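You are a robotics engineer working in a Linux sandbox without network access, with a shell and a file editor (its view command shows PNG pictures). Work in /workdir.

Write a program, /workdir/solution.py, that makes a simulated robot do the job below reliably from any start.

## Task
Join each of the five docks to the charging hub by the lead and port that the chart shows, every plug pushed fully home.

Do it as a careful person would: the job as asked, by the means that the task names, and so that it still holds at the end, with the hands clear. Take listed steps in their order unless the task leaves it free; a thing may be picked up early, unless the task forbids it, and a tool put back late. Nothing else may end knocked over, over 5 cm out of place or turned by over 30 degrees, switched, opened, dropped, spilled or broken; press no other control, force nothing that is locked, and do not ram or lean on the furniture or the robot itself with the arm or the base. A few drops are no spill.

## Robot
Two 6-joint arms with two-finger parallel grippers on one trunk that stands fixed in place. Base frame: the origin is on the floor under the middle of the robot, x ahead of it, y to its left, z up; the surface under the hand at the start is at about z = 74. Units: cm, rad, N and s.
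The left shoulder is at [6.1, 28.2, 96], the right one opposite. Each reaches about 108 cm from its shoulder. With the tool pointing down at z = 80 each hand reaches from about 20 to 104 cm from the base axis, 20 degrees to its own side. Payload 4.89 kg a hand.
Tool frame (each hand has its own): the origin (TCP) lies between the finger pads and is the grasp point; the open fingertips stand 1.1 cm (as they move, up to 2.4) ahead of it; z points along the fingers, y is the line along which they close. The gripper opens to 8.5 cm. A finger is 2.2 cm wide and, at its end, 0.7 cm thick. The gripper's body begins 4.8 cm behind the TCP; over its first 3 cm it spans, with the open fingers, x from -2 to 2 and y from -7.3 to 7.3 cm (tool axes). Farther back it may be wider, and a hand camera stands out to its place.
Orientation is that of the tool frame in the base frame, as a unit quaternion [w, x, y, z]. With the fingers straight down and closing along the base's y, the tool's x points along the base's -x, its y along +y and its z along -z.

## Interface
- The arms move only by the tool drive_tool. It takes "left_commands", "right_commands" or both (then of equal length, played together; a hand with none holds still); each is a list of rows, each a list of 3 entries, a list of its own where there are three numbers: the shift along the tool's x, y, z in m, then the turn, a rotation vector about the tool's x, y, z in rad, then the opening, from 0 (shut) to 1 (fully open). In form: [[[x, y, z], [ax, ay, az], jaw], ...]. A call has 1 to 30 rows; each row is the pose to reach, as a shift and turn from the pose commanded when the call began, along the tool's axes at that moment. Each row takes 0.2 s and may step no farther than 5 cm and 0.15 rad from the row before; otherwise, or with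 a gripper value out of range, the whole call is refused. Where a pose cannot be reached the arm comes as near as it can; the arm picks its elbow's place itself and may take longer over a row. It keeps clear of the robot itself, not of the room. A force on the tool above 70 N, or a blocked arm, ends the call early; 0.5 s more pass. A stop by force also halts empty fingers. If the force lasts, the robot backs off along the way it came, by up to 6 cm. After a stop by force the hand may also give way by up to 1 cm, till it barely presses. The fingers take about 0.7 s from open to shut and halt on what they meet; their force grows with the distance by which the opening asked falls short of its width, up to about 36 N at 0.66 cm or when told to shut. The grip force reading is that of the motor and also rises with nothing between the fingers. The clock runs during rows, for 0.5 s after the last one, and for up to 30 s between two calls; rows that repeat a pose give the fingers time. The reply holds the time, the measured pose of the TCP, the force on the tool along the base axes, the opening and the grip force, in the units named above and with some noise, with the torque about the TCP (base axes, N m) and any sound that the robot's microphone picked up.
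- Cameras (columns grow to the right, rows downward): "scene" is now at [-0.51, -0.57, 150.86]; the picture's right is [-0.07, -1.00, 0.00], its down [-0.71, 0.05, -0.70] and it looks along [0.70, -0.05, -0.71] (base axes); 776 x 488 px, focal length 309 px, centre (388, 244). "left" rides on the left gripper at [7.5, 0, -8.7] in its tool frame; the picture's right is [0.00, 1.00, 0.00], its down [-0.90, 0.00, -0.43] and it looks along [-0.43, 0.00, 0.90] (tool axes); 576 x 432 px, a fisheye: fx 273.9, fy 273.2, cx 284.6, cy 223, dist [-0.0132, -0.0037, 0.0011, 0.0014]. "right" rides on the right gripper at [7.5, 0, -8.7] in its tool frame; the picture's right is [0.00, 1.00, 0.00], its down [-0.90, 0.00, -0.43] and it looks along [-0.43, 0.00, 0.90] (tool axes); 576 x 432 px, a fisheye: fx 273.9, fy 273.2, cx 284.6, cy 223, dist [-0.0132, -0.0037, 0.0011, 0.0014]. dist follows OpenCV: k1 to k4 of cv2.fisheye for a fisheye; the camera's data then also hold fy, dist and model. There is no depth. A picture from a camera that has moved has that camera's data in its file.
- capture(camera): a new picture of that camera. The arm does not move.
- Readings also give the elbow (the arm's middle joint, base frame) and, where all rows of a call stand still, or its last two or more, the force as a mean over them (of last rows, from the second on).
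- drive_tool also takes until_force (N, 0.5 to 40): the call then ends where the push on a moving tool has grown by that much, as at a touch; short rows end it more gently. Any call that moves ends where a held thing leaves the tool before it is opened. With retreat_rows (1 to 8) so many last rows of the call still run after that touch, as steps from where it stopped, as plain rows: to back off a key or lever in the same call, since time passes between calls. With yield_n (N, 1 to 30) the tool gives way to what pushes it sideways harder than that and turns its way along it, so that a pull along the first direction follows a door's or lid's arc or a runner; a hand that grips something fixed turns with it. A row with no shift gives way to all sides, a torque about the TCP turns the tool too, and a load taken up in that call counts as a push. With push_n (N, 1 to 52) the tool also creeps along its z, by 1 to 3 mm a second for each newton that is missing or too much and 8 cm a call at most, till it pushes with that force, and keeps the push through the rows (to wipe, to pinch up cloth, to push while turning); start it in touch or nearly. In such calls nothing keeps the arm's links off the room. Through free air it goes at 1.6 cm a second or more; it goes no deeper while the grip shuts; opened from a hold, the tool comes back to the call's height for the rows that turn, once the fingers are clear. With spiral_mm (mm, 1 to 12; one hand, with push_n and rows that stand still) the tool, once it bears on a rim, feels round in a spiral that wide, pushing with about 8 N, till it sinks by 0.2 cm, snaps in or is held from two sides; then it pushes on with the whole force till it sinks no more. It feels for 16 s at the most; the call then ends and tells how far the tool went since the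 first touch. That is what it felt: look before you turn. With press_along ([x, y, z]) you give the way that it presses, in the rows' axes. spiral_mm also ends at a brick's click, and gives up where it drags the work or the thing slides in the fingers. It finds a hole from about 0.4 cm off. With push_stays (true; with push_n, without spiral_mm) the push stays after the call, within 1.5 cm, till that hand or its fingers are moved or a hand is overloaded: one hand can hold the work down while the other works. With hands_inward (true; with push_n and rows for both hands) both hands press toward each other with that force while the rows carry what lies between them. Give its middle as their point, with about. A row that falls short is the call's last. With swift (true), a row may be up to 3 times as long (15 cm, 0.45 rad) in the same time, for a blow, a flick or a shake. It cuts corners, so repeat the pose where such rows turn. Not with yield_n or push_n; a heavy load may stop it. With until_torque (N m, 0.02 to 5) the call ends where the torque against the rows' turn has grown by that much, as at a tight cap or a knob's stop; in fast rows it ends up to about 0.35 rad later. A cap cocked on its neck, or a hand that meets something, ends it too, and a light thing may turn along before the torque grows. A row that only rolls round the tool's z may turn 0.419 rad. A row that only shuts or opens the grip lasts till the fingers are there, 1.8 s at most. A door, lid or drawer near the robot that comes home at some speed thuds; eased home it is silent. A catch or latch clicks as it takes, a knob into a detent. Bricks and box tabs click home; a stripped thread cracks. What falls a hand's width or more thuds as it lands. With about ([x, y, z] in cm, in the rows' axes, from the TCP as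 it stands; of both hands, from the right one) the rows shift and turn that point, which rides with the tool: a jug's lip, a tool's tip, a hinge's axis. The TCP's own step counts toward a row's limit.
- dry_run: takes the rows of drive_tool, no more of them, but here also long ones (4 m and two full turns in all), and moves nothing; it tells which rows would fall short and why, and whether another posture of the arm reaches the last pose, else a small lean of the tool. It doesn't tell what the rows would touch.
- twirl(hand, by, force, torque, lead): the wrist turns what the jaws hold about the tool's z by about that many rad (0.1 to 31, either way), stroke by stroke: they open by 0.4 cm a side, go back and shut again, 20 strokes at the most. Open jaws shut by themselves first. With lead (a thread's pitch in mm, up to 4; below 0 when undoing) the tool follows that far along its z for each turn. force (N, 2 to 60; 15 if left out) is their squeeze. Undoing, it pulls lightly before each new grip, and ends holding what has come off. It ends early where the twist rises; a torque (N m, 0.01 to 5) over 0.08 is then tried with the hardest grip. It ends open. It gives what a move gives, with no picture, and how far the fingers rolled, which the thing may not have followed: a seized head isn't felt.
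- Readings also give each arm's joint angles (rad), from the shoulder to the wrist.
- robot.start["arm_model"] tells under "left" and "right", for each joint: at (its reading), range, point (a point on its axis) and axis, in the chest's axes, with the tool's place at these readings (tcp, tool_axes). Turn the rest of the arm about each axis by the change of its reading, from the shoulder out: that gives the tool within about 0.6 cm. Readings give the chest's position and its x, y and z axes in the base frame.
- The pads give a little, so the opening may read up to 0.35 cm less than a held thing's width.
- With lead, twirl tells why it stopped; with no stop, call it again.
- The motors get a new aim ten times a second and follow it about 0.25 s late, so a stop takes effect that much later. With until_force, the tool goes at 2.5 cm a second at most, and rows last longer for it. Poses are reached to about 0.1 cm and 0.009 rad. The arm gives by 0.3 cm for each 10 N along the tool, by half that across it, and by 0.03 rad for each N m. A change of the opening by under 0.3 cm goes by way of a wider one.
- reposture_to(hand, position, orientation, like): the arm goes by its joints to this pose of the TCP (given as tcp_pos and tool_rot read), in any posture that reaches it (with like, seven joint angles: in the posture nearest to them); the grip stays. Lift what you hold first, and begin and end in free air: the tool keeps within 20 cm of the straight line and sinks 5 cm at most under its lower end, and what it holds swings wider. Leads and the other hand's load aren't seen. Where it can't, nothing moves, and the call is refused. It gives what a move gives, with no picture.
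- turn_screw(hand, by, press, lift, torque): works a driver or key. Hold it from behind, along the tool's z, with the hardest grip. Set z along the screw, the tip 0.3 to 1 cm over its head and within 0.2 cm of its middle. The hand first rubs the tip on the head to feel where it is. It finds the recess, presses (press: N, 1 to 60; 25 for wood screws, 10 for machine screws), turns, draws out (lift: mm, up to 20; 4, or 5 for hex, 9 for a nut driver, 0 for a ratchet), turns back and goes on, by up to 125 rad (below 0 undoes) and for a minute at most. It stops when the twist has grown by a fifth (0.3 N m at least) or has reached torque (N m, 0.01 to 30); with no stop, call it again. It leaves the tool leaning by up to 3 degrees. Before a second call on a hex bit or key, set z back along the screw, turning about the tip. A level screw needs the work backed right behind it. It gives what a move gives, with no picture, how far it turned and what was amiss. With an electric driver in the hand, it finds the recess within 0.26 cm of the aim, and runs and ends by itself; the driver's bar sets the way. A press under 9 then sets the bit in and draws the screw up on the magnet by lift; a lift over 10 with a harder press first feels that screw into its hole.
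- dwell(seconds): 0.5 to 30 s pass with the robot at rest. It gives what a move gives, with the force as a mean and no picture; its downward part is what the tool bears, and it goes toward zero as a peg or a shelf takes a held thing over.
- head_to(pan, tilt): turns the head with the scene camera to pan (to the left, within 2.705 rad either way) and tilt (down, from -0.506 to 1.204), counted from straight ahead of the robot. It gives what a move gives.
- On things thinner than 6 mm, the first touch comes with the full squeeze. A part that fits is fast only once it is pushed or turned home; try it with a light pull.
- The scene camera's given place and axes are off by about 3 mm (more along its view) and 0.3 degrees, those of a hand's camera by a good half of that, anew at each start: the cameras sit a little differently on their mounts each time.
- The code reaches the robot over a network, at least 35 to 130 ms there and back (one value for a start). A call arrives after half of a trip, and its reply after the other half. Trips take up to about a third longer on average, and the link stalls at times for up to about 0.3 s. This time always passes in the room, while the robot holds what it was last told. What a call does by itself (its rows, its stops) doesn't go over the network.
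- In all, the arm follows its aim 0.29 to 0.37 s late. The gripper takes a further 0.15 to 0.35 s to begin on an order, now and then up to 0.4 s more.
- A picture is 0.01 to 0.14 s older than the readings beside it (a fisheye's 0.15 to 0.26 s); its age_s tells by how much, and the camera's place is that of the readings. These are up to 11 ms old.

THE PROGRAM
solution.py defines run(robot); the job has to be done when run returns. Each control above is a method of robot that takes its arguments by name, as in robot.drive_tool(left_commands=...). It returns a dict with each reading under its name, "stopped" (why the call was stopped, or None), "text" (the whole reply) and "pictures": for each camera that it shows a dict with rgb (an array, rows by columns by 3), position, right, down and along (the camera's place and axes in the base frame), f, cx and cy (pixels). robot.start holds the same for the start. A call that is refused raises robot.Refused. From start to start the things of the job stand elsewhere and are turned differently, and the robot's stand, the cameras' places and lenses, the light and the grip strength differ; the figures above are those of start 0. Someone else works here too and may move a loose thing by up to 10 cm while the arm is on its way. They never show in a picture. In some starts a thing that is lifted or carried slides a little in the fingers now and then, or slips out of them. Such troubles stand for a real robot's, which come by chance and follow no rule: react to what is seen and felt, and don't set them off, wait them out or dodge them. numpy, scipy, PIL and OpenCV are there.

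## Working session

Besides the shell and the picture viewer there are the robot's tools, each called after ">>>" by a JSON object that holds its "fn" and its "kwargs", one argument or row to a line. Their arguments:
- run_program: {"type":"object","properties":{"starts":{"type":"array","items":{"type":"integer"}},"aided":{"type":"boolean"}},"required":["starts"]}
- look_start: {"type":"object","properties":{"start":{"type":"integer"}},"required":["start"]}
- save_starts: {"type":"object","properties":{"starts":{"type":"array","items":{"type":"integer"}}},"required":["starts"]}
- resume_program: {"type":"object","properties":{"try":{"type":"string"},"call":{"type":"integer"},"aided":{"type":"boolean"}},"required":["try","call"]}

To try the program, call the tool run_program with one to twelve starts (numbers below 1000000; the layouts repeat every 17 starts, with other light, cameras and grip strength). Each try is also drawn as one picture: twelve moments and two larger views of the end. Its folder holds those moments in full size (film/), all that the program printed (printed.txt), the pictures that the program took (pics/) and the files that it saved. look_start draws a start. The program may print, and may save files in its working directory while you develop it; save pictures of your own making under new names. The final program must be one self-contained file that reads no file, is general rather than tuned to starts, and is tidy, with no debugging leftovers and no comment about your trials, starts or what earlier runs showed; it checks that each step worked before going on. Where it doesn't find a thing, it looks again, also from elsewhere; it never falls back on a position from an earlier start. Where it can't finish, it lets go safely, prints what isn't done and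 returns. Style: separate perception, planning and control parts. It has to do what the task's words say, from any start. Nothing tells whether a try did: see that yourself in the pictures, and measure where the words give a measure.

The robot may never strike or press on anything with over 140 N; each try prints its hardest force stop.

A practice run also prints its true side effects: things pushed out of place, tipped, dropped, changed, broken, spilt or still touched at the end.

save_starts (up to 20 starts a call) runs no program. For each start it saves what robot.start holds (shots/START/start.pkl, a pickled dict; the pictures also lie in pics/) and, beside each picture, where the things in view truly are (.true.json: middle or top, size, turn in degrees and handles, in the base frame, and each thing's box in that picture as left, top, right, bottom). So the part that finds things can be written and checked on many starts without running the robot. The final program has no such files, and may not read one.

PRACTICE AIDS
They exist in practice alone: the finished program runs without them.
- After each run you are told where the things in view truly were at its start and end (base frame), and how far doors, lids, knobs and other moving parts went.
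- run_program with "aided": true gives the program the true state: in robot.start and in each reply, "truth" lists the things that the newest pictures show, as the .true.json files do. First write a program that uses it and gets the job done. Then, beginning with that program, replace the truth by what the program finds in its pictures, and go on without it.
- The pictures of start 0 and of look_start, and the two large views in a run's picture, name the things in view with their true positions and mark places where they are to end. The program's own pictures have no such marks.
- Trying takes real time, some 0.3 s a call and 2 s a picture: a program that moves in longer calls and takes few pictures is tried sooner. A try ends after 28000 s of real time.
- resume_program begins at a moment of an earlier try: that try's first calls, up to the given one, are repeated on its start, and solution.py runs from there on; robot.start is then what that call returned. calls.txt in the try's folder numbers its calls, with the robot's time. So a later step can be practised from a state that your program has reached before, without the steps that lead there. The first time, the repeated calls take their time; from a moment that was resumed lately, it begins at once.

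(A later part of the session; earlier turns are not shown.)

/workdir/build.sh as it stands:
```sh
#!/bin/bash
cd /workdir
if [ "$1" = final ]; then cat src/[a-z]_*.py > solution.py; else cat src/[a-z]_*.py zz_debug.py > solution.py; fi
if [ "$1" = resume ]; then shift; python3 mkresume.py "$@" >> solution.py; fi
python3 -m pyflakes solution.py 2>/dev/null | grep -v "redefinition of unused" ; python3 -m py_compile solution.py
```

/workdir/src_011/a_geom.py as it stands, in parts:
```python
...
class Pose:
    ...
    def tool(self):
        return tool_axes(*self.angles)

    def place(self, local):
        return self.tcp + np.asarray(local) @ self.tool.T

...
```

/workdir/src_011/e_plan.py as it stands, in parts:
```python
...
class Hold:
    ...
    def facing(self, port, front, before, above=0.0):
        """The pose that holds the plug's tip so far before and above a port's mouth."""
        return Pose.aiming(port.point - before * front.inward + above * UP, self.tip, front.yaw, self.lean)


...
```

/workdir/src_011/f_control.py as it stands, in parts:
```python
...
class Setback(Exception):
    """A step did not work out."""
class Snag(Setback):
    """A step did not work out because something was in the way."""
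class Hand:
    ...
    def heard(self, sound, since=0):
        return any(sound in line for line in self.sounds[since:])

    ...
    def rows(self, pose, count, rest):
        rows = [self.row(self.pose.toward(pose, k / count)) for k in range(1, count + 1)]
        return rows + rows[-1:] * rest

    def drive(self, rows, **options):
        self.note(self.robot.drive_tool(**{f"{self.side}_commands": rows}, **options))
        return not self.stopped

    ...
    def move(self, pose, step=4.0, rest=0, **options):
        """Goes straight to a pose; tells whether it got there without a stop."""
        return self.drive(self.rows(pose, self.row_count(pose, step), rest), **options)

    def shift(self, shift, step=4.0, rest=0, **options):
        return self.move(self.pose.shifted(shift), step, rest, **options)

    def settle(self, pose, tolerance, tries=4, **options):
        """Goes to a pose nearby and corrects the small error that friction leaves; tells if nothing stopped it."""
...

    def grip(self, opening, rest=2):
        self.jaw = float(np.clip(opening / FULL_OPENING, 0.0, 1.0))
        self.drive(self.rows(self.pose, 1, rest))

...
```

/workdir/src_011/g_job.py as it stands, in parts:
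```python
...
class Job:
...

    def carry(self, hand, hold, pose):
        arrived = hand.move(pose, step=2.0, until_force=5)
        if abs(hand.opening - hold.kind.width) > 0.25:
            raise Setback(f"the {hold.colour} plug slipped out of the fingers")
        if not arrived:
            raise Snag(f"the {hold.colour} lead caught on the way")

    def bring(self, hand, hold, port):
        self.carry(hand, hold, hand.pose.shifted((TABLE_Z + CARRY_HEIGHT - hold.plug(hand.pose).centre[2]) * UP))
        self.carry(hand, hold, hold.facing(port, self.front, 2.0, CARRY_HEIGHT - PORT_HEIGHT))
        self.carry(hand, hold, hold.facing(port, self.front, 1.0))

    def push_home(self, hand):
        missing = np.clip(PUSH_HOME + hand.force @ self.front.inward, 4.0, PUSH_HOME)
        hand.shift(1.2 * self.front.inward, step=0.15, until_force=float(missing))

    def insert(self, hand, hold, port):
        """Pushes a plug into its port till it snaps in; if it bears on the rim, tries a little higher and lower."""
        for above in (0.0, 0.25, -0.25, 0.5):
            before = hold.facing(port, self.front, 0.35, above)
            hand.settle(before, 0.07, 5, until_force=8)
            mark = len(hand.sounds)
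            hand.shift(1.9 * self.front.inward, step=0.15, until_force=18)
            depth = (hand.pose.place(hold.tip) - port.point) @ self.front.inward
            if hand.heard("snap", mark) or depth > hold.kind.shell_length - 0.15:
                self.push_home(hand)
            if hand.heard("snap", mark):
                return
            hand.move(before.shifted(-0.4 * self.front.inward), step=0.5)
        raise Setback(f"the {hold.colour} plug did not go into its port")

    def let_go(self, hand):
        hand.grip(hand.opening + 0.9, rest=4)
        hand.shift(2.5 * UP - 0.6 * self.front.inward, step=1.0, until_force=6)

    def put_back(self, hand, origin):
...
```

```bash
cd /workdir && cat src/d_leads.py; cat zz_debug.py; cat lg.sh
```

```text
# ---------------------------------------------------------------------------
# Perception: the leads and their plugs
# ---------------------------------------------------------------------------

UNSEEN = 9.0
COURSE_STEP = 0.5


class LeadPicture:
    """A view of the table in front of the hub, split up by the colours of the leads."""

    def __init__(self, view, front):
        self.view = view
        pixels = view.pixels()
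        points, self.distance = view.on_level(pixels, TABLE_Z + 0.45)
        before = front.before(points)
        self.table = view.sees(pixels) & (before > 0.6) & (before < 50) & (np.abs(front.along(points)) < 62)
        rgb = cv2.GaussianBlur(view.rgb, (0, 0), 0.6)
        ground = np.median(rgb[self.table], axis=0) if self.table.any() else rgb.mean(axis=(0, 1))
        relative = rgb / ground
        self.brightness = relative.min(axis=2)
        coarse = np.where(self.table, self.brightness, 1.0)[::6, ::6]
        shade = cv2.resize(ndimage.percentile_filter(coarse, 40, 13), self.table.shape[::-1])
        self.shares = colour_shares(relative)
        tinted = np.clip(3 * sum(self.shares.values()), 0, 1)
        self.shares["white"] = ramp(self.brightness / shade, 1.2, 1.7) * (1 - tinted)
        self.telling = {colour: self.table if colour == "white" else view.clear for colour in COLOURS}

    def others(self, colour):
        return np.max([share for other, share in self.shares.items() if other != colour], axis=0)

    def ridges(self, colour):
        """A map that is 1 along the middle of this colour's cable and all over its plugs, and 0 far from them."""
        smooth = cv2.GaussianBlur(self.shares[colour].astype(np.float32), (0, 0), 1.3)
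        faintest = np.interp(self.distance, [20, 45], [0.4, 0.14])
        return smooth / np.maximum(cv2.dilate(smooth, np.ones((7, 7), np.uint8)), faintest)

    def thick_spots(self, colour):
        """Points on the table where this colour is too thick to be a cable, thickest first."""
        mask = ((self.shares[colour] > 0.5) & self.table).astype(np.uint8)
        radius = cv2.distanceTransform(mask, cv2.DIST_L2, 5) * self.distance / self.view.focal[0]
        labels, count = ndimage.label((radius > 0.36) & (self.distance < 55))
        spots = []
        for label, window in enumerate(ndimage.find_objects(labels), 1):
            part = radius[window] * (labels[window] == label)
            row, column = ndimage.center_of_mass(part > 0.75 * part.max())
            pixel = np.array([column + window[1].start, row + window[0].start])
            if part.max() < 1.6:
                spots.append((part.max(), self.view.on_level(pixel, TABLE_Z + 0.45)[0]))
        return [point for _, point in sorted(spots, key=lambda spot: -spot[0])]


@dataclass
class Plug:
    """A plug's pose: the middle of its body, its heading, and how it is pitched and rolled."""
    colour: str
    kind: Kind
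    centre: np.ndarray
    yaw: float
    pitch: float = 0.0
    roll: float = 0.0
    misfit: float = 1.0

    @property
    def axes(self):
        return Rotation.from_euler("ZYX", [self.yaw, self.pitch, self.roll]).as_matrix()

    @property
    def key(self):
        return self.colour, self.kind

    @property
    def breadth(self):
        return self.kind.width * abs(np.cos(self.roll)) + self.kind.height * abs(np.sin(self.roll))

    @property
    def on_edge(self):
        return abs(self.roll) > 0.7

    def place(self, local):
        return self.centre + np.asarray(local) @ self.axes.T

    def tail(self, length=0.0):
        """The point so far behind the end of the sleeve."""
        return self.place([-BODY_LENGTH / 2 - SLEEVE_LENGTH - length, 0.0, 0.0])


def plug_parts(kind):
    """Corner points of a plug's convex parts in its own axes: body, sleeve, cable and shell."""
    half = np.array([BODY_LENGTH, kind.width, kind.height]) / 2
    insets = 0.12 * (1 - np.eye(3))
    body = np.vstack([box_corners(inset - half, half - inset) for inset in insets])

    def rod(*rings):
        angles = np.arange(8) * np.pi / 4
        return np.array([[x, r * np.cos(a), r * np.sin(a)] for x, r in rings for a in angles])

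    end = -half[0] - SLEEVE_LENGTH
    shell = np.array([kind.shell_length, kind.shell_width / 2, kind.shell_height / 2])
    return (body, rod((-half[0] + 0.2, 0.34), (end, 0.27)),
            rod((end + 0.2, CABLE_RADIUS), (end - 1.0, CABLE_RADIUS)),
            box_corners([half[0] - 0.2, -shell[1], -shell[2]], shell + [half[0], 0, 0]))


PLUG_PARTS = {kind: plug_parts(kind) for kind in KINDS}


def cover(corners, pixels):
    """How much of each pixel the convex hull of the projected corners covers."""
    hull = cv2.convexHull(corners.astype(np.float32), returnPoints=False)[:, 0]
    hull = corners[hull]
    edges = np.roll(hull, -1, axis=0) - hull
    normals = edges[:, ::-1] * [1, -1] / np.maximum(np.linalg.norm(edges, axis=1, keepdims=True), 1e-9)
    outside = (pixels @ normals.T - (hull * normals).sum(axis=1)).max(axis=1)
    return 0.5 - 0.5 * np.tanh(outside)


class Outline:
    """Compares a plug's outline with its colour in some pictures, near a given point."""

    def __init__(self, pictures, colour, near):
        self.patches = []
        for picture in pictures:
            view, share = picture.view, picture.shares[colour]
            scale = view.focal[0] / np.linalg.norm(near - view.position)
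            radius = int(3.4 * scale)
            offsets = np.arange(-radius, radius + 1, max(1, round(radius / 32)))
            offsets = np.stack(np.meshgrid(offsets, offsets), axis=-1).reshape(-1, 2)
            pixels = np.round(view.project(near)).astype(int) + offsets[np.hypot(*offsets.T) < radius]
            pixels = pixels[view.sees(pixels)]
            at = pixels[:, 1], pixels[:, 0]
            disc = cv2.getStructuringElement(cv2.MORPH_ELLIPSE, (2 * round(0.33 * scale) + 1,) * 2)
            thick = cv2.dilate(cv2.morphologyEx(share, cv2.MORPH_OPEN, disc), np.ones((5, 5), np.uint8))
            known = (1 - picture.others(colour)[at]) * picture.telling[colour][at]
            known *= 1 - 0.6 * ramp(share[at] - thick[at], 0.1, 0.5)
            self.patches.append((view, pixels.astype(float), share[at], known))

    def _layers(self, plug):
        """The expected shares in each picture. A white plug's shell and shaded sides may look white or not."""
        body, sleeve, cable, shell = (plug.place(part) for part in PLUG_PARTS[plug.kind])
        sure, unsure = [body, sleeve, cable], []
        if plug.colour == "white":
            sure, unsure = [body[body[:, 2] > plug.centre[2]], sleeve, cable], [body, shell]
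        for view, pixels, share, known in self.patches:
            layers = [cover(view.project(part), pixels) for part in sure]
            layers += [np.minimum(cover(view.project(part), pixels), share) for part in unsure]
            yield np.max(layers, axis=0), share, known

    def residuals(self, plug):
        return np.concatenate([(drawn - share) * known for drawn, share, known in self._layers(plug)])

    def misfit(self, plug):
        """The squared mismatch as a share of the plug's area in the pictures."""
        area = sum((drawn * known).sum() for drawn, _, known in self._layers(plug))
        return (self.residuals(plug) ** 2).sum() / max(area, 1.0) if area > 20 else UNSEEN

    def fit(self, build, start, priors=None, rounds=12):
        """The plug build(values) that fits best; priors(values) adds residuals."""
        def residuals(values):
            extra = priors(values) if priors else []
            return np.concatenate([self.residuals(build(values)), extra])

        def jacobian(values):
            base = residuals(values)
            return np.stack([(residuals(values + step) - base) / 0.01
                             for step in 0.01 * np.eye(len(values))], axis=1)

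        result = least_squares(residuals, np.asarray(start, float), jacobian, x_scale="jac",
                               max_nfev=rounds, xtol=1e-4, ftol=1e-3, method="lm")
        plug = build(result.x)
        plug.yaw = wrap(plug.yaw)
        plug.misfit = self.misfit(plug)
        return plug


def resting_height(kind, roll):
    return TABLE_Z + (kind.height * abs(np.cos(roll)) + kind.width * abs(np.sin(roll))) / 2


def fit_lying_plug(pictures, colour, near, kinds):
    """For each kind, the plug that best explains a thick spot if it rests on the table, flat or on edge."""
    outline = Outline(pictures, colour, near)

    def lying(kind, roll):
        return lambda v: Plug(colour, kind, np.array([v[0], v[1], resting_height(kind, roll)]), v[2], 0.0, roll)

    flat = lying(kinds[-1], 0.0)
    yaws = sorted(np.arange(16) * np.pi / 8, key=lambda yaw: outline.misfit(flat([*near[:2], yaw])))
    starts = [yaws[0], yaws[0] + np.pi] + [y for y in yaws[1:4] if abs(np.sin(y - yaws[0])) > 0.6][:1]
    rough = min((outline.fit(flat, [*near[:2], yaw], rounds=8) for yaw in starts), key=lambda plug: plug.misfit)
    return {kind: min((outline.fit(lying(kind, roll), [*rough.centre[:2], rough.yaw]) for roll in (0.0, np.pi / 2)),
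                      key=lambda plug: plug.misfit + 0.02 * plug.roll) for kind in kinds}


def plug_candidates(pictures, colour, kinds, taken):
    """Fits for all spots of this colour that look like a plug and are none of the taken points, best first."""
    spots = [(np.linalg.norm(spot - picture.view.position), spot, picture)
             for picture in pictures for spot in picture.thick_spots(colour)]
    candidates, tried = [], []
    for _, spot, picture in sorted(spots, key=lambda entry: entry[0]):
        line = unit(spot - picture.view.position)
        if any(np.linalg.norm(np.cross(point - spot, line)) < 2.0 for point in taken + tried):
            continue
        fits = fit_lying_plug([picture], colour, spot, kinds)
        best = min(fits.values(), key=lambda plug: plug.misfit)
        if best.misfit < 0.45:
            candidates.append((best.misfit, fits))
            tried.append(best.centre)
    return [fits for _, fits in sorted(candidates, key=lambda entry: entry[0])]


def loose_plugs(pictures, colour, kinds, taken):
    """The plugs of a lead, of these kinds, that lie on the table."""
    found = plug_candidates(pictures, colour, kinds, taken)[:len(kinds)]
    if len(found) == 2:
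        wider, narrower = sorted(found, key=lambda fits: fits[WIDE].misfit - fits[SMALL].misfit)
        return [wider[WIDE], narrower[SMALL]]
    return [min(fits.values(), key=lambda plug: plug.misfit) for fits in found]


def refine_plug(pictures, plug):
    """A plug that was fitted as resting on the table, or a tilted or raised one if that fits clearly better."""
    def build(values):
        return Plug(plug.colour, plug.kind, values[:3], *values[3:])

    def raised(rise):
        start = np.array([*plug.centre, plug.yaw, 0.0, plug.roll])
        towards = unit(pictures[0].view.position - plug.centre)
        start[:3] += rise * towards / towards[2]
        outline = Outline(pictures, plug.colour, start[:3])
        return outline.fit(build, start, lambda values: (values - start)[4:] * 10.0, rounds=16)

    free = min(map(raised, (0.0, 1.0, 2.0) if plug.misfit > 0.15 else (0.0,)), key=lambda fit: fit.misfit)
    return free if free.misfit < plug.misfit - max(0.02, 0.45 * plug.misfit) else plug


def seat_gap(view, front, port, colour):
    """The gap between a plug's body and its port, or None if no such plug is seen in the port."""
    kind = port.kind
    across, out = np.arange(-1.5, 1.51, 0.05), np.arange(-0.35, 1.6, 0.05)
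    top = grid(port.point + kind.height / 2 * UP, front.rightward, -front.inward, across, out)
    rgb, seen = view.sample(top)
    if not seen.all():
        return None
    values = np.log(rgb + 10) if colour == "white" else rgb - rgb.mean(axis=2, keepdims=True)
    values = values - values.mean(axis=(0, 1))
    best = (0.0, 0.0)
    for gap, shift in itertools.product(np.arange(-0.2, 1.0, 0.05), np.arange(-0.2, 0.21, 0.05)):
        body = np.outer(out > gap, np.abs(across - shift) < kind.width / 2 + 0.05)
        explained = (values[body].mean(axis=0) ** 2).sum() * body.sum() / (1 - body.mean()) / (values ** 2).sum()
        best = max(best, (explained, gap))
    middle = rgb[np.outer(out > 1.1, np.abs(across) < 0.4)].mean(axis=0)
    beside = rgb[np.outer(out > 0.0, np.abs(across) > 1.2)].mean(axis=0)
    shares = colour_shares(2 * middle / middle.max() / (beside / beside.max()))
    shares["white"] = 0.3 * (middle.sum() > 1.15 * beside.sum())
    return best[1] if best[0] > 0.45 and shares[colour] == max(*shares.values(), 0.2) else None


class Clutter:
    """Points on the leads, by colour: each pixel of a lead is set at the height at which other pictures agree."""

    HEIGHTS = np.arange(CABLE_RADIUS, 5.2, 0.1)

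    def __init__(self, pictures, front):
        self.points = {colour: self._triangulate(pictures, front, colour) for colour in COLOURS}

    def _triangulate(self, pictures, front, colour):
        ridges = [picture.ridges(colour) for picture in pictures]
        supports = [np.where(picture.telling[colour], np.maximum(ridge, 0.5 * picture.others(colour)), 0.6)
                    for picture, ridge in zip(pictures, ridges)]
        found = []
        for picture, ridge in zip(pictures, ridges):
            pixels = np.argwhere((ridge > 0.88) & picture.telling[colour] & (picture.distance < 48))[::2, ::-1]
            points, _ = picture.view.on_level(pixels[:, None], TABLE_Z + self.HEIGHTS)
            support = np.mean([ndimage.map_coordinates(values, other.view.project(points).T[::-1], order=1, cval=0.6).T
                               for other, values in zip(pictures, supports) if other is not picture], axis=0)
            support *= front.before(points) > 0.5
            best = np.arange(len(pixels)), np.argmax(support - 0.04 * self.HEIGHTS, axis=1)
            points, bulky = points[best], cv2.blur(picture.shares[colour], (11, 11))[tuple(pixels.T[::-1])] > 0.6
            points[bulky, 2] = np.maximum(points[bulky, 2], TABLE_Z + 0.6)
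            found.append(points[support[best] > np.where(best[1] > 0, 0.7, 0.56)])
        points = np.vstack(found)
        return points[cKDTree(points).query_ball_point(points, 0.4, return_length=True) > 2]

    def apart_from(self, plug, course=(), colours=COLOURS):
        """The points of these colours that belong neither to this plug nor to the given course of its cable."""
        parts = []
        for colour in colours:
            points = self.points[colour]
            x, y, z = ((points - plug.centre) @ turn("z", plug.yaw)).T
            own = (x > 1.0) & (x < 2.6) & (np.abs(y) < 0.9) & (z < 0.45) & (colour == "white")
            if colour == plug.colour:
                own |= (x > -3.0) & (x < 1.9) & (np.abs(y) < plug.breadth / 2 + 0.3)
                if len(course):
                    own |= cKDTree(course[:, :2]).query(points[:, :2])[0] < 0.5
            parts.append(points[~own])
        return np.vstack(parts)

    def course(self, plug, length=22.0):
        """Evenly spaced points along a plug's cable from its sleeve on, as far as it can be followed."""
        points = self.points[plug.colour]
        course, lengths, way = [plug.tail()], [0.0], -heading(plug.yaw)
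        while lengths[-1] < length:
            ahead, aside, up = ((points - course[-1]) @ turn("z", bearing(way))).T
            cone = (ahead > 0.45) & (ahead < 5.0) & (np.abs(aside) < 0.2 + 0.6 * ahead) & (np.abs(up) < 0.6 + 0.7 * ahead)
            if cone.sum() < 6:
                break
            nearest = np.argsort((ahead + 1.5 * np.abs(aside) + 0.5 * np.abs(up))[cone])[:6]
            seed = points[cone][nearest[3]]
            here = np.median(points[cone & (np.linalg.norm(points - seed, axis=1) < 0.35)], axis=0)
            step = (here - course[-1]) * [1, 1, 0]
            way = unit(0.4 * way + step)
            course.append(here)
            lengths.append(lengths[-1] + np.linalg.norm(step))
        marks = np.arange(COURSE_STEP, lengths[-1], COURSE_STEP)
        return np.stack([np.interp(marks, lengths, values) for values in np.transpose(course)], axis=1)


# ===== debug wrapper (not part of the final program) =====
import pickle as _pk, functools as _ft, time as _tm
np.set_printoptions(precision=2,suppress=True,linewidth=250)
_LOG=open('log.txt','w'); _VIEWS=[]; _S=dict(n=0,t=0,truth={},depth=0,job=None,tag='')
def _w(*a): print(' '*_S['depth']+' '.join(str(x) for x in a),file=_LOG,flush=True)
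def _short(t):
    import re
    t=re.sub(r'the force on the tool changed by as much as was asked; the commanded pose now lies on the row.s line.*','FORCE',t); return t[:200]
def _f(x):
    if isinstance(x,Plug): return f'Plug({x.colour} {x.kind.name} {x.centre} y{x.yaw:.2f} p{x.pitch:.2f} r{x.roll:.2f} m{x.misfit:.2f})'
    if isinstance(x,Hold): return f'Hold({x.colour} {x.kind.name} {x.centre} l{x.lean:.3f})'
    if isinstance(x,Pose): return f'Pose({x.tcp} {x.angles})'
    if isinstance(x,Grasp): return f'Grasp({_f(x.pose)} o{x.opening:.2f})'
    if isinstance(x,Hand): return x.side
    if isinstance(x,Port): return f'Port{x.point}'
    if isinstance(x,Drag): return f'Drag({_f(x.grasp)} -> {_f(x.goal)} c{x.cost:.1f})'
    if isinstance(x,Kind): return x.name
    if isinstance(x,(LeadPicture,View,Job,Front,Clutter)): return '.'
    if isinstance(x,(list,tuple)): return '['+' '.join(_f(y) for y in x)+']'
    if isinstance(x,(float,np.floating)): return f'{x:.2f}'
    return str(x)
class _Robot:
    def __init__(s,r): s.r=r; s.start=r.start; s.Refused=r.Refused
    def __getattr__(s,name):
        def call(**kw):
            o=getattr(s.r,name)(**kw); _S['n']+=1; _S['t']=o.get('t',_S['t']); _S['o']=o
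            for t in o.get('truth') or []: _S['truth'][t['name']]=t
            if name=='drive_tool':
                sides=[k for k in SIDES if k+'_commands' in kw]
                opts={k:v for k,v in kw.items() if not k.endswith('commands')}
                extra=[l for l in o['text'].split('\n') if not l.startswith(('left','right','chest','head','t:'))]
                if len(sides)==1 or extra:
                    k=sides[0]; P=Pose.of(o[k+'_tcp_pos'],Rotation.from_quat(np.roll(o[k+'_tool_rot'],-1)).as_matrix())
                    _w(f"#{_S['n']} t{o['t']} {k[0]} n{len(kw[k+'_commands'])}",_f(P),'F',np.array(o.get(k+'_mean force') or o[k+'_force']).round(1),'w',o[k+'_gripper_width'],_f(list(opts.values())) if opts else '',_short(' '.join(extra)))
            return o
        return call
_look=Hand.look
def _look2(self):
    v=_look(self); o=_S['o']; j=_S['job']
    _VIEWS.append(dict(n=_S['n'],tag=_S['tag'],side=self.side,tcp=v.pose.tcp,angles=v.pose.angles,opening=v.opening,mount=self.mount,picture={k:x for k,x in o['pictures'][self.side].items() if k!='rgb'},truth=o.get('truth'),front=j.front and (j.front.distance,j.front.yaw)))
    t=''
    if self.jaw==0 and o.get('truth'):
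        c=min((t for t in o['truth'] if 'plug' in t['name']),key=lambda t:np.linalg.norm(t['centre']-v.pose.tcp),default=None)
        if c: t=f"TRUE {c['name']} {c['centre']} tilt {c['tilt']} local {v.pose.tool.T@(c['centre']-v.pose.tcp)}"
    _w(f"#{_S['n']} look{len(_VIEWS)-1} {self.side}",t); return v
Hand.look=_look2
def _trace(owner,name,quiet=False):
    f=getattr(owner,name) if owner else globals()[name]
    @_ft.wraps(f)
    def g(*a,**k):
        if isinstance(a[0],Job): _S['job']=a[0]
        old=_S['tag']; _S['tag']=name
        if not quiet: _w('>',name,_f(a[1:] if owner else a)[:260])
        _S['depth']+=1
        try: r=f(*a,**k)
        except Exception as e: _w('!!',name,repr(e)); raise
        finally: _S['depth']-=1; _S['tag']=old
        if r is not None:
            _w('<',name,_f(r))
            p=r[0] if isinstance(r,tuple) and len(r)>1 else None
            if isinstance(p,Plug) and _S['truth']:
                t=_S['truth'].get(f'{p.colour} {p.kind.name} plug'); _w('  TRUE',t and (t['centre'],round(float(wrap(np.radians(t['yaw']+90))),2)))
        return r
    setattr(owner,name,g) if owner else globals().__setitem__(name,g)
for _n in [n for n in vars(Job) if not n.startswith('_') and n not in ('pose_both','pose_one','look_both','open_kinds','hand_for','survey','seated_ports','in_reach','carry','choose','attend','push_home','hover','secure','set_up','plug_in')]:
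    if callable(getattr(Job,_n)): _trace(Job,_n)
_ins=Job.insert
def _ins2(self,hand,hold,port):
    hand.look(); return _ins(self,hand,hold,port)
Job.insert=_ins2
_brg=Job.bring
def _brg2(self,hand,hold,port):
    hand.look(); return _brg(self,hand,hold,port)
Job.bring=_brg2
_cho=Job.choose
def _cho2(self,plugs,clutter):
    c=order_costs(plugs,clutter,self.wiring,self.front); _S.setdefault('rounds',[]).append((_S['n'],[(k[0],k[1].name) for k in self.seated]))
    _w('SURVEY',' '.join(f'{p.colour[0]}{p.kind.name[0]}({p.centre[0]:.0f},{p.centre[1]:.0f},{p.yaw:.1f}{"E" if p.on_edge else ""} m{p.misfit:.2f} c{c[p.key]:.2f})' for p in plugs)); return _cho(self,plugs,clutter)
Job.choose=_cho2
_trace(None,'seat_gap',True); _trace(None,'trapped_length',True); _trace(None,'plan_drag',True); _trace(None,'plugging_grasp',True)
_adj=adjust
def adjust(ports,front):
    r=_adj(ports,front); _w('adjust',r[0],np.percentile(r[2],[50,90,100]),[p.point for p in ports][4]); return r
_run=run
def run(robot):
    try: _run(_Robot(robot))
    finally:
        j=_S['job']
        _pk.dump(dict(views=_VIEWS,hub=j.hub,rounds=_S.get('rounds'),front=j.front and (j.front.distance,j.front.yaw),mounts={k:h.mount for k,h in j.hands.items()},wiring={(k[0],k[1].name):p.point for k,p in j.wiring.items()}),open('log.pkl','wb'))
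        print('seated',len(j.seated),'calls',_S['n'],'t',_S['t'],'cpu',round(_tm.process_time()))
#!/bin/bash
# compact event list of runs
for d in "$@"; do for r in /workdir/runs/$d; do python3 - $r <<'P'
import sys,re,glob
import numpy as np
out=[];look=-1;n=0;hold=None
for l in open(sys.argv[1]+'/log.txt'):
    l=l.strip()
    m=re.match(r'#(\d+)',l)
    if m: n=m.group(1)
    k=re.search(r'look(\d+)',l)
    if k: look=k.group(1)
    m=re.search(r'< take Hold\(\w+ \w+ \[(.*?)\] l(\S+)\)',l)
    if m: hold=np.array(m.group(1).split(),float); first=None
    m=re.search(r'tilt (\d+) local \[(.*)\]',l)
    if m and hold is not None:
        v=np.array(m.group(2).split(),float)
        if first is None: first=v
        elif np.abs(v-first).max()>0.17 or abs(int(m.group(1))-90)>3: out.append(f'SLID{np.round(v-first,2)}t{m.group(1)}@{look}')
    if l.startswith('> handle'): m=re.search(r'\[(\w)\w+ Plug\((\w)\w+ (\w)',l); out.append(f'\n  #{n} L{int(look)+1} {m.group(1)}:{m.group(2)}{m.group(3)}')
    elif l.startswith('> draw_out'): out.append('DRAG'+re.search(r' c(\d+)',l.split('->')[-1]).group(1) if re.search(r' c(\d+)',l.split('->')[-1]) else 'DRAG')
    elif l.startswith('< trapped_length') and float(l.split()[-1])>0: out.append('trap'+l.split()[-1])
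    elif l.startswith('> tip_over'): out.append('TIP')
    elif l.startswith('> push_again'): out.append('AGAIN')
    elif l.startswith('> check_all'): out.append('\n  CHECK')
    elif l.startswith('< seat_gap'): out.append(l.split()[-1].replace('-0.00','0').replace('0.00','0'))
    elif l.startswith('!! handle'): out.append(l[10:])
    elif l.startswith(('!! work','!! finish')): out.append(l)
    if '[18]' in l: out.append('snap' if 'snap' in l else 'miss')
    if 'heard' in l and 'snap' not in l: out.append(re.search(r'heard: (\w+)',l).group(1).upper()+f'#{n}')
s=' '.join(out)
s=re.sub(r'\n  #\d+ L\d+ (\w:\w\w) snap (-?0(\.[01]\d)?) (?=\n)',r' \1',s)
print('==',sys.argv[1].split('/')[-1],open(sys.argv[1]+'/printed.txt').read().strip().split('\n')[-1][:80],s)
P
done; done
```

```bash
cd /workdir && grep -A12 "EXP small 0 0$" runs/012_start2/log.txt | cut -c1-230; grep -A10 "EXP small -0.4 0$" runs/012_start6/log.txt | cut -c1-260;  grep -n -B2 -A25 "EXP" solution.py | tail -40
```

```text
  EXP small 0 0
  #99 t197.0 r n6 Pose([ 82.05 -27.56  80.33] [-0.   0.3 -0. ]) F [0.  0.1 0.4] w 1.36 [4] stopped in row 5 (right hand): FORCE
  #100 t201.8 r n2 Pose([ 83.03 -27.49  80.55] [-0.01  0.21 -0.01]) F [-8.5 -0.   1.5] w 1.36 [20 5 [-0.96 0.00 0.29]] the right tool went since the first touch: [0.72, 0.01, 0.19] heard: snap stopped in row 2 (right hand): it san
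  TEXT ['the right tool went since the first touch: [0.72, 0.01, 0.19]', 'heard: snap', 'stopped in row 2 (right hand): it sank and bears again, or is held from two sides; the commanded pose is now the measured one']
  RES True depth 0.78
  > let_go [right]
   #101 t203.9 r n5 Pose([ 83.02 -27.49  80.55] [-0.01  0.21 -0.01]) F [-0.2  0.   0. ] w 2.23  
   #102 t205.6 r n3 Pose([ 82.38 -27.49  82.98] [-0.01  0.21 -0.01]) F [ 0.1  0.7 -0.8] w 2.23 [6] 
  > is_home [right [red small]]
   #104 look26 right 
   < seat_gap 0.05
  < is_home True
 > withdraw [right]
  EXP small -0.4 0
  #187 t342.2 l n6 Pose([77.22 32.86 80.22] [-0.    0.29  0.  ]) F [-2.   0.3  0.4] w 1.36 [4] stopped in row 6 (left hand): FORCE
  #188 t359.5 l n2 Pose([77.67 32.63 80.22] [ 0.    0.29 -0.05]) F [-7.6 -0.8  1.2] w 1.36 [20 5 [-0.96 -0.00 0.29]] the left tool went since the first touch: [0.43, -0.25, -0.03]
  TEXT ['the left tool went since the first touch: [0.43, -0.25, -0.03]']
  RES False depth 0.6
  #189 t361.6 l n7 Pose([75.96 32.62 80.44] [-0.    0.3  -0.05]) F [-0.6 -0.2 -0.7] w 1.36  
  #190 look51 left TRUE blue small plug [76.6, 32.5, 78.2] tilt 91 local [0.04 0.   2.33]
  #191 t362.9 l n3 Pose([76.67 32.5  80.33] [-0.    0.29  0.  ]) F [ 0.5  0.5 -0.9] w 1.36 [8] 
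  EXP small 0 0
  #192 t364.8 l n6 Pose([77.31 32.59 80.23] [-0.    0.29 -0.  ]) F [-2.4 -1.2 -1.4] w 1.36 [4] 
  #193 t368.4 l n2 Pose([78.02 32.53 80.31] [ 0.    0.25 -0.  ]) F [-9.4 -0.6 -0.4] w 1.36 [20 5 [-0.96 0.00 0.28]] the left tool went since the first touch: [0.63, -0.07, 0.09] heard: snap stopped in row 2 (left hand): it sank and bears again, or is held from
1644-        before=hold.facing(port,self.front,0.35,above).shifted(aside*self.front.rightward)
1645-        hand.settle(before,0.07,3,until_force=8)
1646:        _w('EXP',hold.kind.name,aside,above)
1647-        mark=len(hand.sounds)
1648-        hand.shift(0.9*self.front.inward,step=0.15,until_force=4)
1649-        hand.drive(hand.rows(hand.pose,1,1),push_n=20,spiral_mm=5,press_along=(hand.pose.tool.T@self.front.inward).tolist())
1650-        _w('TEXT',[l for l in _S['o']['text'].split('\n') if not l.startswith(('left','right','chest','head','t:'))])
1651-        _w('RES',hand.heard('snap',mark),'depth',round((hand.pose.place(hold.tip)-port.point)@self.front.inward,2))
1652-        if (aside,above)==(0,0): break
1653-        hand.shift(-2.0*self.front.inward,step=0.3)
1654-        hand.look()
1655-    _cnt[0]+=1
1656-    if _cnt[0]==2: self.let_go(hand); raise SystemError
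1657-Job.insert=_exp
1658-_r2=run
1659-def run(robot):
1660-    try: _r2(robot)
1661-    except SystemError: pass
1662-    raise SystemExit(1)
```

```bash
cd /workdir && cat src/b_station.py src/c_chart.py
```

```text
# ---------------------------------------------------------------------------
# Perception: the hub and the docks
# ---------------------------------------------------------------------------

@dataclass
class Front:
    """The upright plane in which the fronts of the hub and the docks stand."""
    distance: float
    yaw: float

    @property
    def inward(self):
        return heading(self.yaw)

    @property
    def rightward(self):
        return heading(self.yaw - np.pi / 2)

    def point(self, along, height, before=0.0):
        return (self.distance - before) * self.inward + along * self.rightward + (TABLE_Z + height) * UP

    def along(self, point):
        return point @ self.rightward

    def before(self, point):
        return self.distance - point @ self.inward

    def picture(self, view, along, heights):
        points = grid(self.point(0.0, 0.0), self.rightward, UP, along, heights)
        rgb, seen = view.sample(points)
        return rgb.mean(axis=2), seen


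def find_front(views):
    """Sweeps an upright plane through the room to where two views agree on what it shows."""
    def agreement(front, step):
        along, heights = np.arange(-60, 60, step), np.arange(5.0, 0.5, -step)
        details, both = [], True
        for view in views:
            grey, seen = front.picture(view, along, heights)
            grey = np.log(grey + 10)
            details.append(cv2.GaussianBlur(grey, (0, 0), 0.7) - cv2.blur(grey, (13, 1)))
            both = both & seen
        a, b = (np.clip(d, -0.25, 0.25) * both for d in details)
        return (a * b).sum() / np.sqrt((a * a).sum() * (b * b).sum() + 1e-9)

    def best(distances, yaws, step):
        fronts = [Front(d, y) for d in distances for y in yaws]
        scores = [agreement(f, step) for f in fronts]
        return fronts[int(np.argmax(scores))], max(scores)

    front, _ = best(np.arange(64, 98, 0.6), np.arange(-0.3, 0.31, 0.03), 0.4)
    front, score = best(front.distance + np.arange(-0.6, 0.61, 0.15),
                        front.yaw + np.arange(-0.03, 0.031, 0.005), 0.2)
    return front if score > 0.3 else None


def soft_box(xs, ys, width, height, blur):
    def edge(values, size):
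        return 1 / (1 + np.exp(np.clip(1.7 * (np.abs(values) - size / 2) / blur, -30, 30)))
    return np.outer(edge(ys, height), edge(xs, width))


def port_pattern(kind, step, blur):
    """A hub's port is a light rim on a dark front, a dock's a dark slot in a light one."""
    xs, ys = step * np.arange(-round(1.1 / step), round(1.1 / step) + 1), \
        step * np.arange(-round(0.6 / step), round(0.6 / step) + 1)
    if kind is WIDE:
        pattern = soft_box(xs, ys, 1.52, 0.76, blur) - 1.25 * soft_box(xs, ys, 1.34, 0.58, blur)
    else:
        pattern = -soft_box(xs, ys, 0.95, 0.38, blur)
    return pattern.astype(np.float32)


def peak_offset(values):
    a, b, c = values
    return 0.5 * (a - c) / min(a - 2 * b + c, -1e-9)


def spot_ports(view, front, kind, span):
    """The points on the front, within span, at which a view shows ports for this kind of plug."""
    step = 0.04
    along = np.arange(span[0] - 1.2, span[1] + 1.2, step)
    heights = np.arange(PORT_HEIGHT + 1.3, PORT_HEIGHT - 1.3, -step)
    grey, seen = front.picture(view, along, heights)
    blur = 0.8 * np.linalg.norm(front.point(np.mean(span), PORT_HEIGHT) - view.position) / view.focal[0]
    pattern = port_pattern(kind, step, blur)
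    rows, columns = pattern.shape
    score = cv2.matchTemplate(grey, pattern, cv2.TM_CCOEFF_NORMED)
    peaks = (score == ndimage.maximum_filter(score, (41, 61))) & (score > (0.5 if kind is WIDE else 0.75))
    found = []
    for r, c in np.argwhere(peaks[1:-1, 1:-1]) + 1:
        window = np.s_[r:r + rows, c:c + columns]
        if seen[window].all() and grey[window].std() > 0.08 * grey[window].mean():
            row = r + rows // 2 + peak_offset(score[r - 1:r + 2, c])
            column = c + columns // 2 + peak_offset(score[r, c - 1:c + 2])
            found.append(front.point(along[0] + step * column, heights[0] - step * row))
    return found


def find_hub(front, views):
    """Where along the front the dark hub stands between the light docks."""
    step = 0.5
    along = np.arange(-60, 60, step)
    profiles = []
    for view in views:
        grey, seen = front.picture(view, along, np.arange(4.6, 2.4, -0.2))
        distance = np.abs(along - front.along(view.position)) + 1000 * ~seen.all(axis=0)
        profiles.append((np.log(np.median(grey, axis=0) + 10), distance))
    profile = np.where(profiles[0][1] < profiles[1][1], profiles[0][0], profiles[1][0])
    offsets = np.abs(np.arange(-19, 19 + step, step))
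    dark, light = offsets < 9.5, offsets > 11.5
    return along[np.argmax(np.convolve(profile, light / light.sum() - dark / dark.sum(), "same")[40:-40]) + 40]


@dataclass(eq=False)
class Port:
    """A socket: the middle of its mouth, and the pixels at which some views show it."""
    kind: Kind
    point: np.ndarray
    sightings: list = field(default_factory=list)


def gather_ports(views, front, hub):
    """The five hub ports and five dock ports, left to right, that these views show most often."""
    ports = []
    for view in views:
        for middle in hub + np.arange(-56, 57, 7.0):
            kind = WIDE if abs(middle - hub) < 10 else SMALL
            line = front.point(middle, PORT_HEIGHT) - view.position
            if np.linalg.norm(line) > 36 or line @ front.inward < 0.55 * np.linalg.norm(line):
                continue
            for point in spot_ports(view, front, kind, (middle - 3.7, middle + 3.7)):
                port = next((p for p in ports if p.kind is kind and np.linalg.norm(p.point - point) < 1.2), None)
                if port is None:
                    port = Port(kind, point)
                    ports.append(port)
                if all(other is not view for other, _ in port.sightings):
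                    port.sightings.append((view, view.project(point)))
    ports.sort(key=lambda port: -len(port.sightings))
    chosen = [port for kind in KINDS for port in [p for p in ports if p.kind is kind][:len(COLOURS)]]
    return sorted(chosen, key=lambda port: front.along(port.point))


def adjust(ports, front):
    """Fits the ports' places, the front and both cameras' mounts to all sightings at once.

    Moves the ports to their fitted places; returns the front, the mounts and the errors in pixels.
    """
    def unpack(values):
        fitted = Front(values[0], values[1])
        mounts = dict(zip(SIDES, values[3:15].reshape(2, 6) * MOUNT_SPREAD))
        offsets = values[15:].reshape(-1, 3)
        points = [fitted.point(along, values[2] + 0.03 * up, 0.03 * out) for along, up, out in offsets]
        return fitted, mounts, points

    def misses(values):
        _, mounts, points = unpack(values)
        for view in {view for port in ports for view, _ in port.sightings}:
            view.remount(mounts[view.side])
        return np.array([view.project(point) - pixel
                         for port, point in zip(ports, points) for view, pixel in port.sightings])

    def residuals(values):
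        priors = np.concatenate([[(values[2] - PORT_HEIGHT) / 0.015], values[3:15], values[16::3], values[17::3]])
        return np.concatenate([misses(values).ravel() / 0.2, priors])

    start = [front.distance, front.yaw, PORT_HEIGHT] + [0.0] * 12
    start += [value for port in ports for value in (front.along(port.point), 0.0, 0.0)]
    values = least_squares(residuals, start, loss="soft_l1", f_scale=2.0, x_scale="jac", max_nfev=40).x
    front, mounts, points = unpack(values)
    for port, point in zip(ports, points):
        port.point = point
    return front, mounts, np.linalg.norm(misses(values), axis=1)


# ---------------------------------------------------------------------------
# Perception: the chart
# ---------------------------------------------------------------------------

def ramp(values, low, high):
    return np.clip((values - low) / (high - low), 0.0, 1.0)


def colour_shares(relative):
    """How much of each lead colour there is in RGB values given relative to a grey ground."""
    r, g, b = np.moveaxis(np.log(np.maximum(relative, 0.0) + 0.15), -1, 0)
    warmth = (g - b) / np.maximum(r - b, 0.05)
    coolness = (g - r) / np.maximum(b - r, 0.05)
    return {
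        "blue": ramp(b - r, 0.2, 0.9) * ramp(-coolness, -1.0, -0.8),
        "green": ramp(g - r, 0.1, 0.6) * ramp(coolness, 0.9, 1.1) * ramp(g - b, 0.0, 0.1),
        "red": ramp(r - g, 0.2, 0.9) * ramp(-warmth, -0.5, -0.35),
        "yellow": ramp(g - b, 0.25, 0.95) * ramp(warmth, 0.35, 0.5) * ramp(-warmth, -1.25, -1.05),
    }


def port_label(port, front):
    """The print beside a port, cut to its outline: a digit over a hub port, a word under a dock's."""
    half, top, bottom = (1.3, 7.0, 4.7) if port.kind is WIDE else (4.1, 2.8, 0.4)
    view = min((view for view, _ in port.sightings), key=lambda v: np.linalg.norm(v.position - port.point))
    grey, _ = front.picture(view, front.along(port.point) + np.arange(-half, half, 0.04), np.arange(top, bottom, -0.04))
    ink = np.abs(grey - np.median(grey))
    labels, count = ndimage.label(ink > 0.5 * np.percentile(ink, 99))
    letters = [k for k, window in enumerate(ndimage.find_objects(labels), 1)
               if 15 < labels[window].shape[0] < 50 and k not in labels[:, [0, -1]]]
    rows, columns = np.nonzero(np.isin(labels, letters)) if letters else np.nonzero(np.ones_like(labels))
    return grey[max(rows.min() - 3, 0):rows.max() + 4, max(columns.min() - 3, 0):columns.max() + 4]


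def likeness(label, strip, heights):
    """The best correlation of a label with any part of a strip, at these heights in pixels."""
    best = -1.0
    for height, squeeze in itertools.product(heights, np.geomspace(0.6, 1.4, 18)):
        width = round(label.shape[1] / label.shape[0] * height * squeeze)
        if width < strip.shape[1]:
            pattern = cv2.resize(label, (width, height), interpolation=cv2.INTER_AREA)
            best = max(best, cv2.matchTemplate(strip, pattern, cv2.TM_CCOEFF_NORMED).max())
    return best


def number_tiles(rgb, seen, step):
    """The middles (column, row) of the five dark tiles that begin the chart's rows, top down."""
    light = rgb.max(axis=2)
    paper = ndimage.grey_closing(light, round(6 / step))
    dark = ndimage.binary_closing((light < 0.5 * paper) & seen)
    dark = ndimage.binary_opening(ndimage.binary_fill_holes(dark), np.ones((round(1.6 / step),) * 2))
    labels, count = ndimage.label(dark)
    middles = [[(w[1].start + w[1].stop - 1) / 2, (w[0].start + w[0].stop - 1) / 2]
               for w in ndimage.find_objects(labels) if 2.0 < max(labels[w].shape) * step < 6.5
               and (ndimage.binary_erosion(dark[w], iterations=3) & (light[w] > 0.55 * paper[w])).any()]
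    middles = np.array(sorted(middles, key=lambda middle: middle[1]))
    best, tiles = 0.25, None
    for top, bottom in itertools.combinations(middles, 2):
        pitch = (bottom - top) / (len(COLOURS) - 1)
        if 2.5 < pitch[1] * step < 7.0 and abs(pitch[0]) < 0.3 * pitch[1]:
            gaps = np.linalg.norm(top + np.outer(range(len(COLOURS)), pitch) - middles[:, None], axis=2)
            if gaps.min(axis=0).max() < best * pitch[1]:
                best, tiles = gaps.min(axis=0).max() / pitch[1], middles[gaps.argmin(axis=0)]
    return tiles


def chart_rows(view, front, hub):
    """The chart's rows as level strips, 40 pixels from row to row, each beginning with its tile."""
    step = 0.1
    points = grid(front.point(hub, 0.0, -19.0), front.rightward, UP, np.arange(-45, 45, step), np.arange(42, 2, -step))
    rgb, seen = view.sample(points)
    tiles = number_tiles(rgb, seen, step)
    if tiles is None:
        return None
    down = (tiles[-1] - tiles[0]) / (len(tiles) - 1)

    def strip(tile, slope):
        across = down[1] * np.array([1.0, slope])
        pixels = grid(tile, across, down, np.arange(-28, 340) / 40, np.arange(-20, 21) / 40).astype(np.float32)
        return cv2.remap(rgb, pixels[..., 0], pixels[..., 1], cv2.INTER_LINEAR)

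    def crispness(strip):
        return (np.diff(strip[9:32, 55:190].mean(axis=1), axis=0) ** 2).sum()

    return [max((strip(tile, slope) for slope in np.arange(-0.25, 0.25, 0.008)), key=crispness) for tile in tiles]


def assign(scores):
    """The best column for each row, and by how much that beats the best other assignment."""
    rows, columns = linear_sum_assignment(scores, maximize=True)
    totals = sorted(scores[rows, list(order)].sum() for order in itertools.permutations(columns))
    return columns, totals[-1] - totals[-2]


def read_chart(view, front, hub, ports):
    """The port for each plug, as a dict by (colour, kind); None if the chart is not read surely."""
    strips = chart_rows(view, front, hub)
    if strips is None:
        return None
    colour_scores = []
    for strip in strips:
        paper = np.percentile(strip[:, 60:180], 80, axis=(0, 1))
        shares = colour_shares(np.median(strip[18:23, 60:180], axis=(0, 1)) / paper)
        shares["white"] = 1 - max(shares.values())
        colour_scores.append([shares[colour] for colour in COLOURS])
    colours, margin = assign(np.array(colour_scores))
    wiring = {}
    for kind, window, heights in ((WIDE, np.s_[2:-2, 8:48], range(20, 33, 2)),
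                                  (SMALL, np.s_[5:-5, 170:], range(12, 24, 2))):
        sockets = [port for port in ports if port.kind is kind]
        labels = [port_label(port, front) for port in sockets]
        scores = np.array([[likeness(label, strip[window].mean(axis=2), heights) for label in labels]
                           for strip in strips])
        order, lead = assign(scores)
        margin = min(margin, lead)
        wiring.update({(COLOURS[c], kind): sockets[k] for c, k in zip(colours, order)})
    return wiring if margin > 0.1 else None
```

```bash
cd /workdir && python3 - <<'E'
import re
p='src/g_job.py'; s=open(p).read()
old=s[s.index("    def insert(self, hand, hold, port):"):s.index("    def let_go(self, hand):")]
new='''    def insert(self, hand, hold, port):
        """Pushes a plug into its port till it snaps in; if it bears on the rim, feels round for the mouth."""
        for feeling, above in ((False, 0.0), (True, 0.1), (True, 0.45), (True, -0.25)):
            before = hold.facing(port, self.front, 0.35, above)
            hand.settle(before, 0.07, 5, until_force=8)
            mark = len(hand.sounds)
            hand.shift(1.9 * self.front.inward, step=0.15, until_force=4 if feeling else 18)
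            if feeling:
                hand.feel_in(self.front.inward)
            depth = (hand.pose.place(hold.tip) - port.point) @ self.front.inward
            if hand.heard("snap", mark) or depth > hold.kind.shell_length - 0.15:
                self.push_home(hand)
            if hand.heard("snap", mark):
                return
            hand.shift(-(max(depth, 0.0) + 0.8) * self.front.inward, step=0.5)
            self.check_hold(hand, hold)
        raise Setback(f"the {hold.colour} plug did not go into its port")

'''
s=s.replace(old,new)
old=s[s.index("    def carry(self, hand, hold, pose):"):s.index("    def bring(self")]
new='''    def check_hold(self, hand, hold):
        if abs(hand.opening - hold.kind.width) > 0.25:
            raise Setback(f"the {hold.colour} plug slipped out of the fingers")

    def carry(self, hand, hold, pose):
        arrived = hand.move(pose, step=2.0, until_force=5)
        self.check_hold(hand, hold)
        if not arrived:
            raise Snag(f"the {hold.colour} lead caught on the way")

'''
s=s.replace(old,new)
open(p,'w').write(s)
p='src/f_control.py'; s=open(p).read()
s=s.replace('''    def grip(self, opening, rest=2):''','''    def feel_in(self, way):
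        """Presses the held thing this way and feels round in a spiral till it sinks into a hole."""
        self.drive(self.rows(self.pose, 1, 1), push_n=20, spiral_mm=5, press_along=(self.pose.tool.T @ way).tolist())

    def grip(self, opening, rest=2):''')
open(p,'w').write(s)
p='zz_debug.py'; s=open(p).read()
s=s.replace("'push_home','hover'","'push_home','check_hold','hover'")
open(p,'w').write(s)
p='lg.sh'; s=open(p).read()
s=s.replace("    if '[18]' in l:","    if '[20 5 ' in l: out.append('SPIRALsnap' if 'snap' in l else 'SPIRALmiss')\n    if '[18]' in l:")
open(p,'w').write(s)
E
./build.sh
```

```text
(no output)
```

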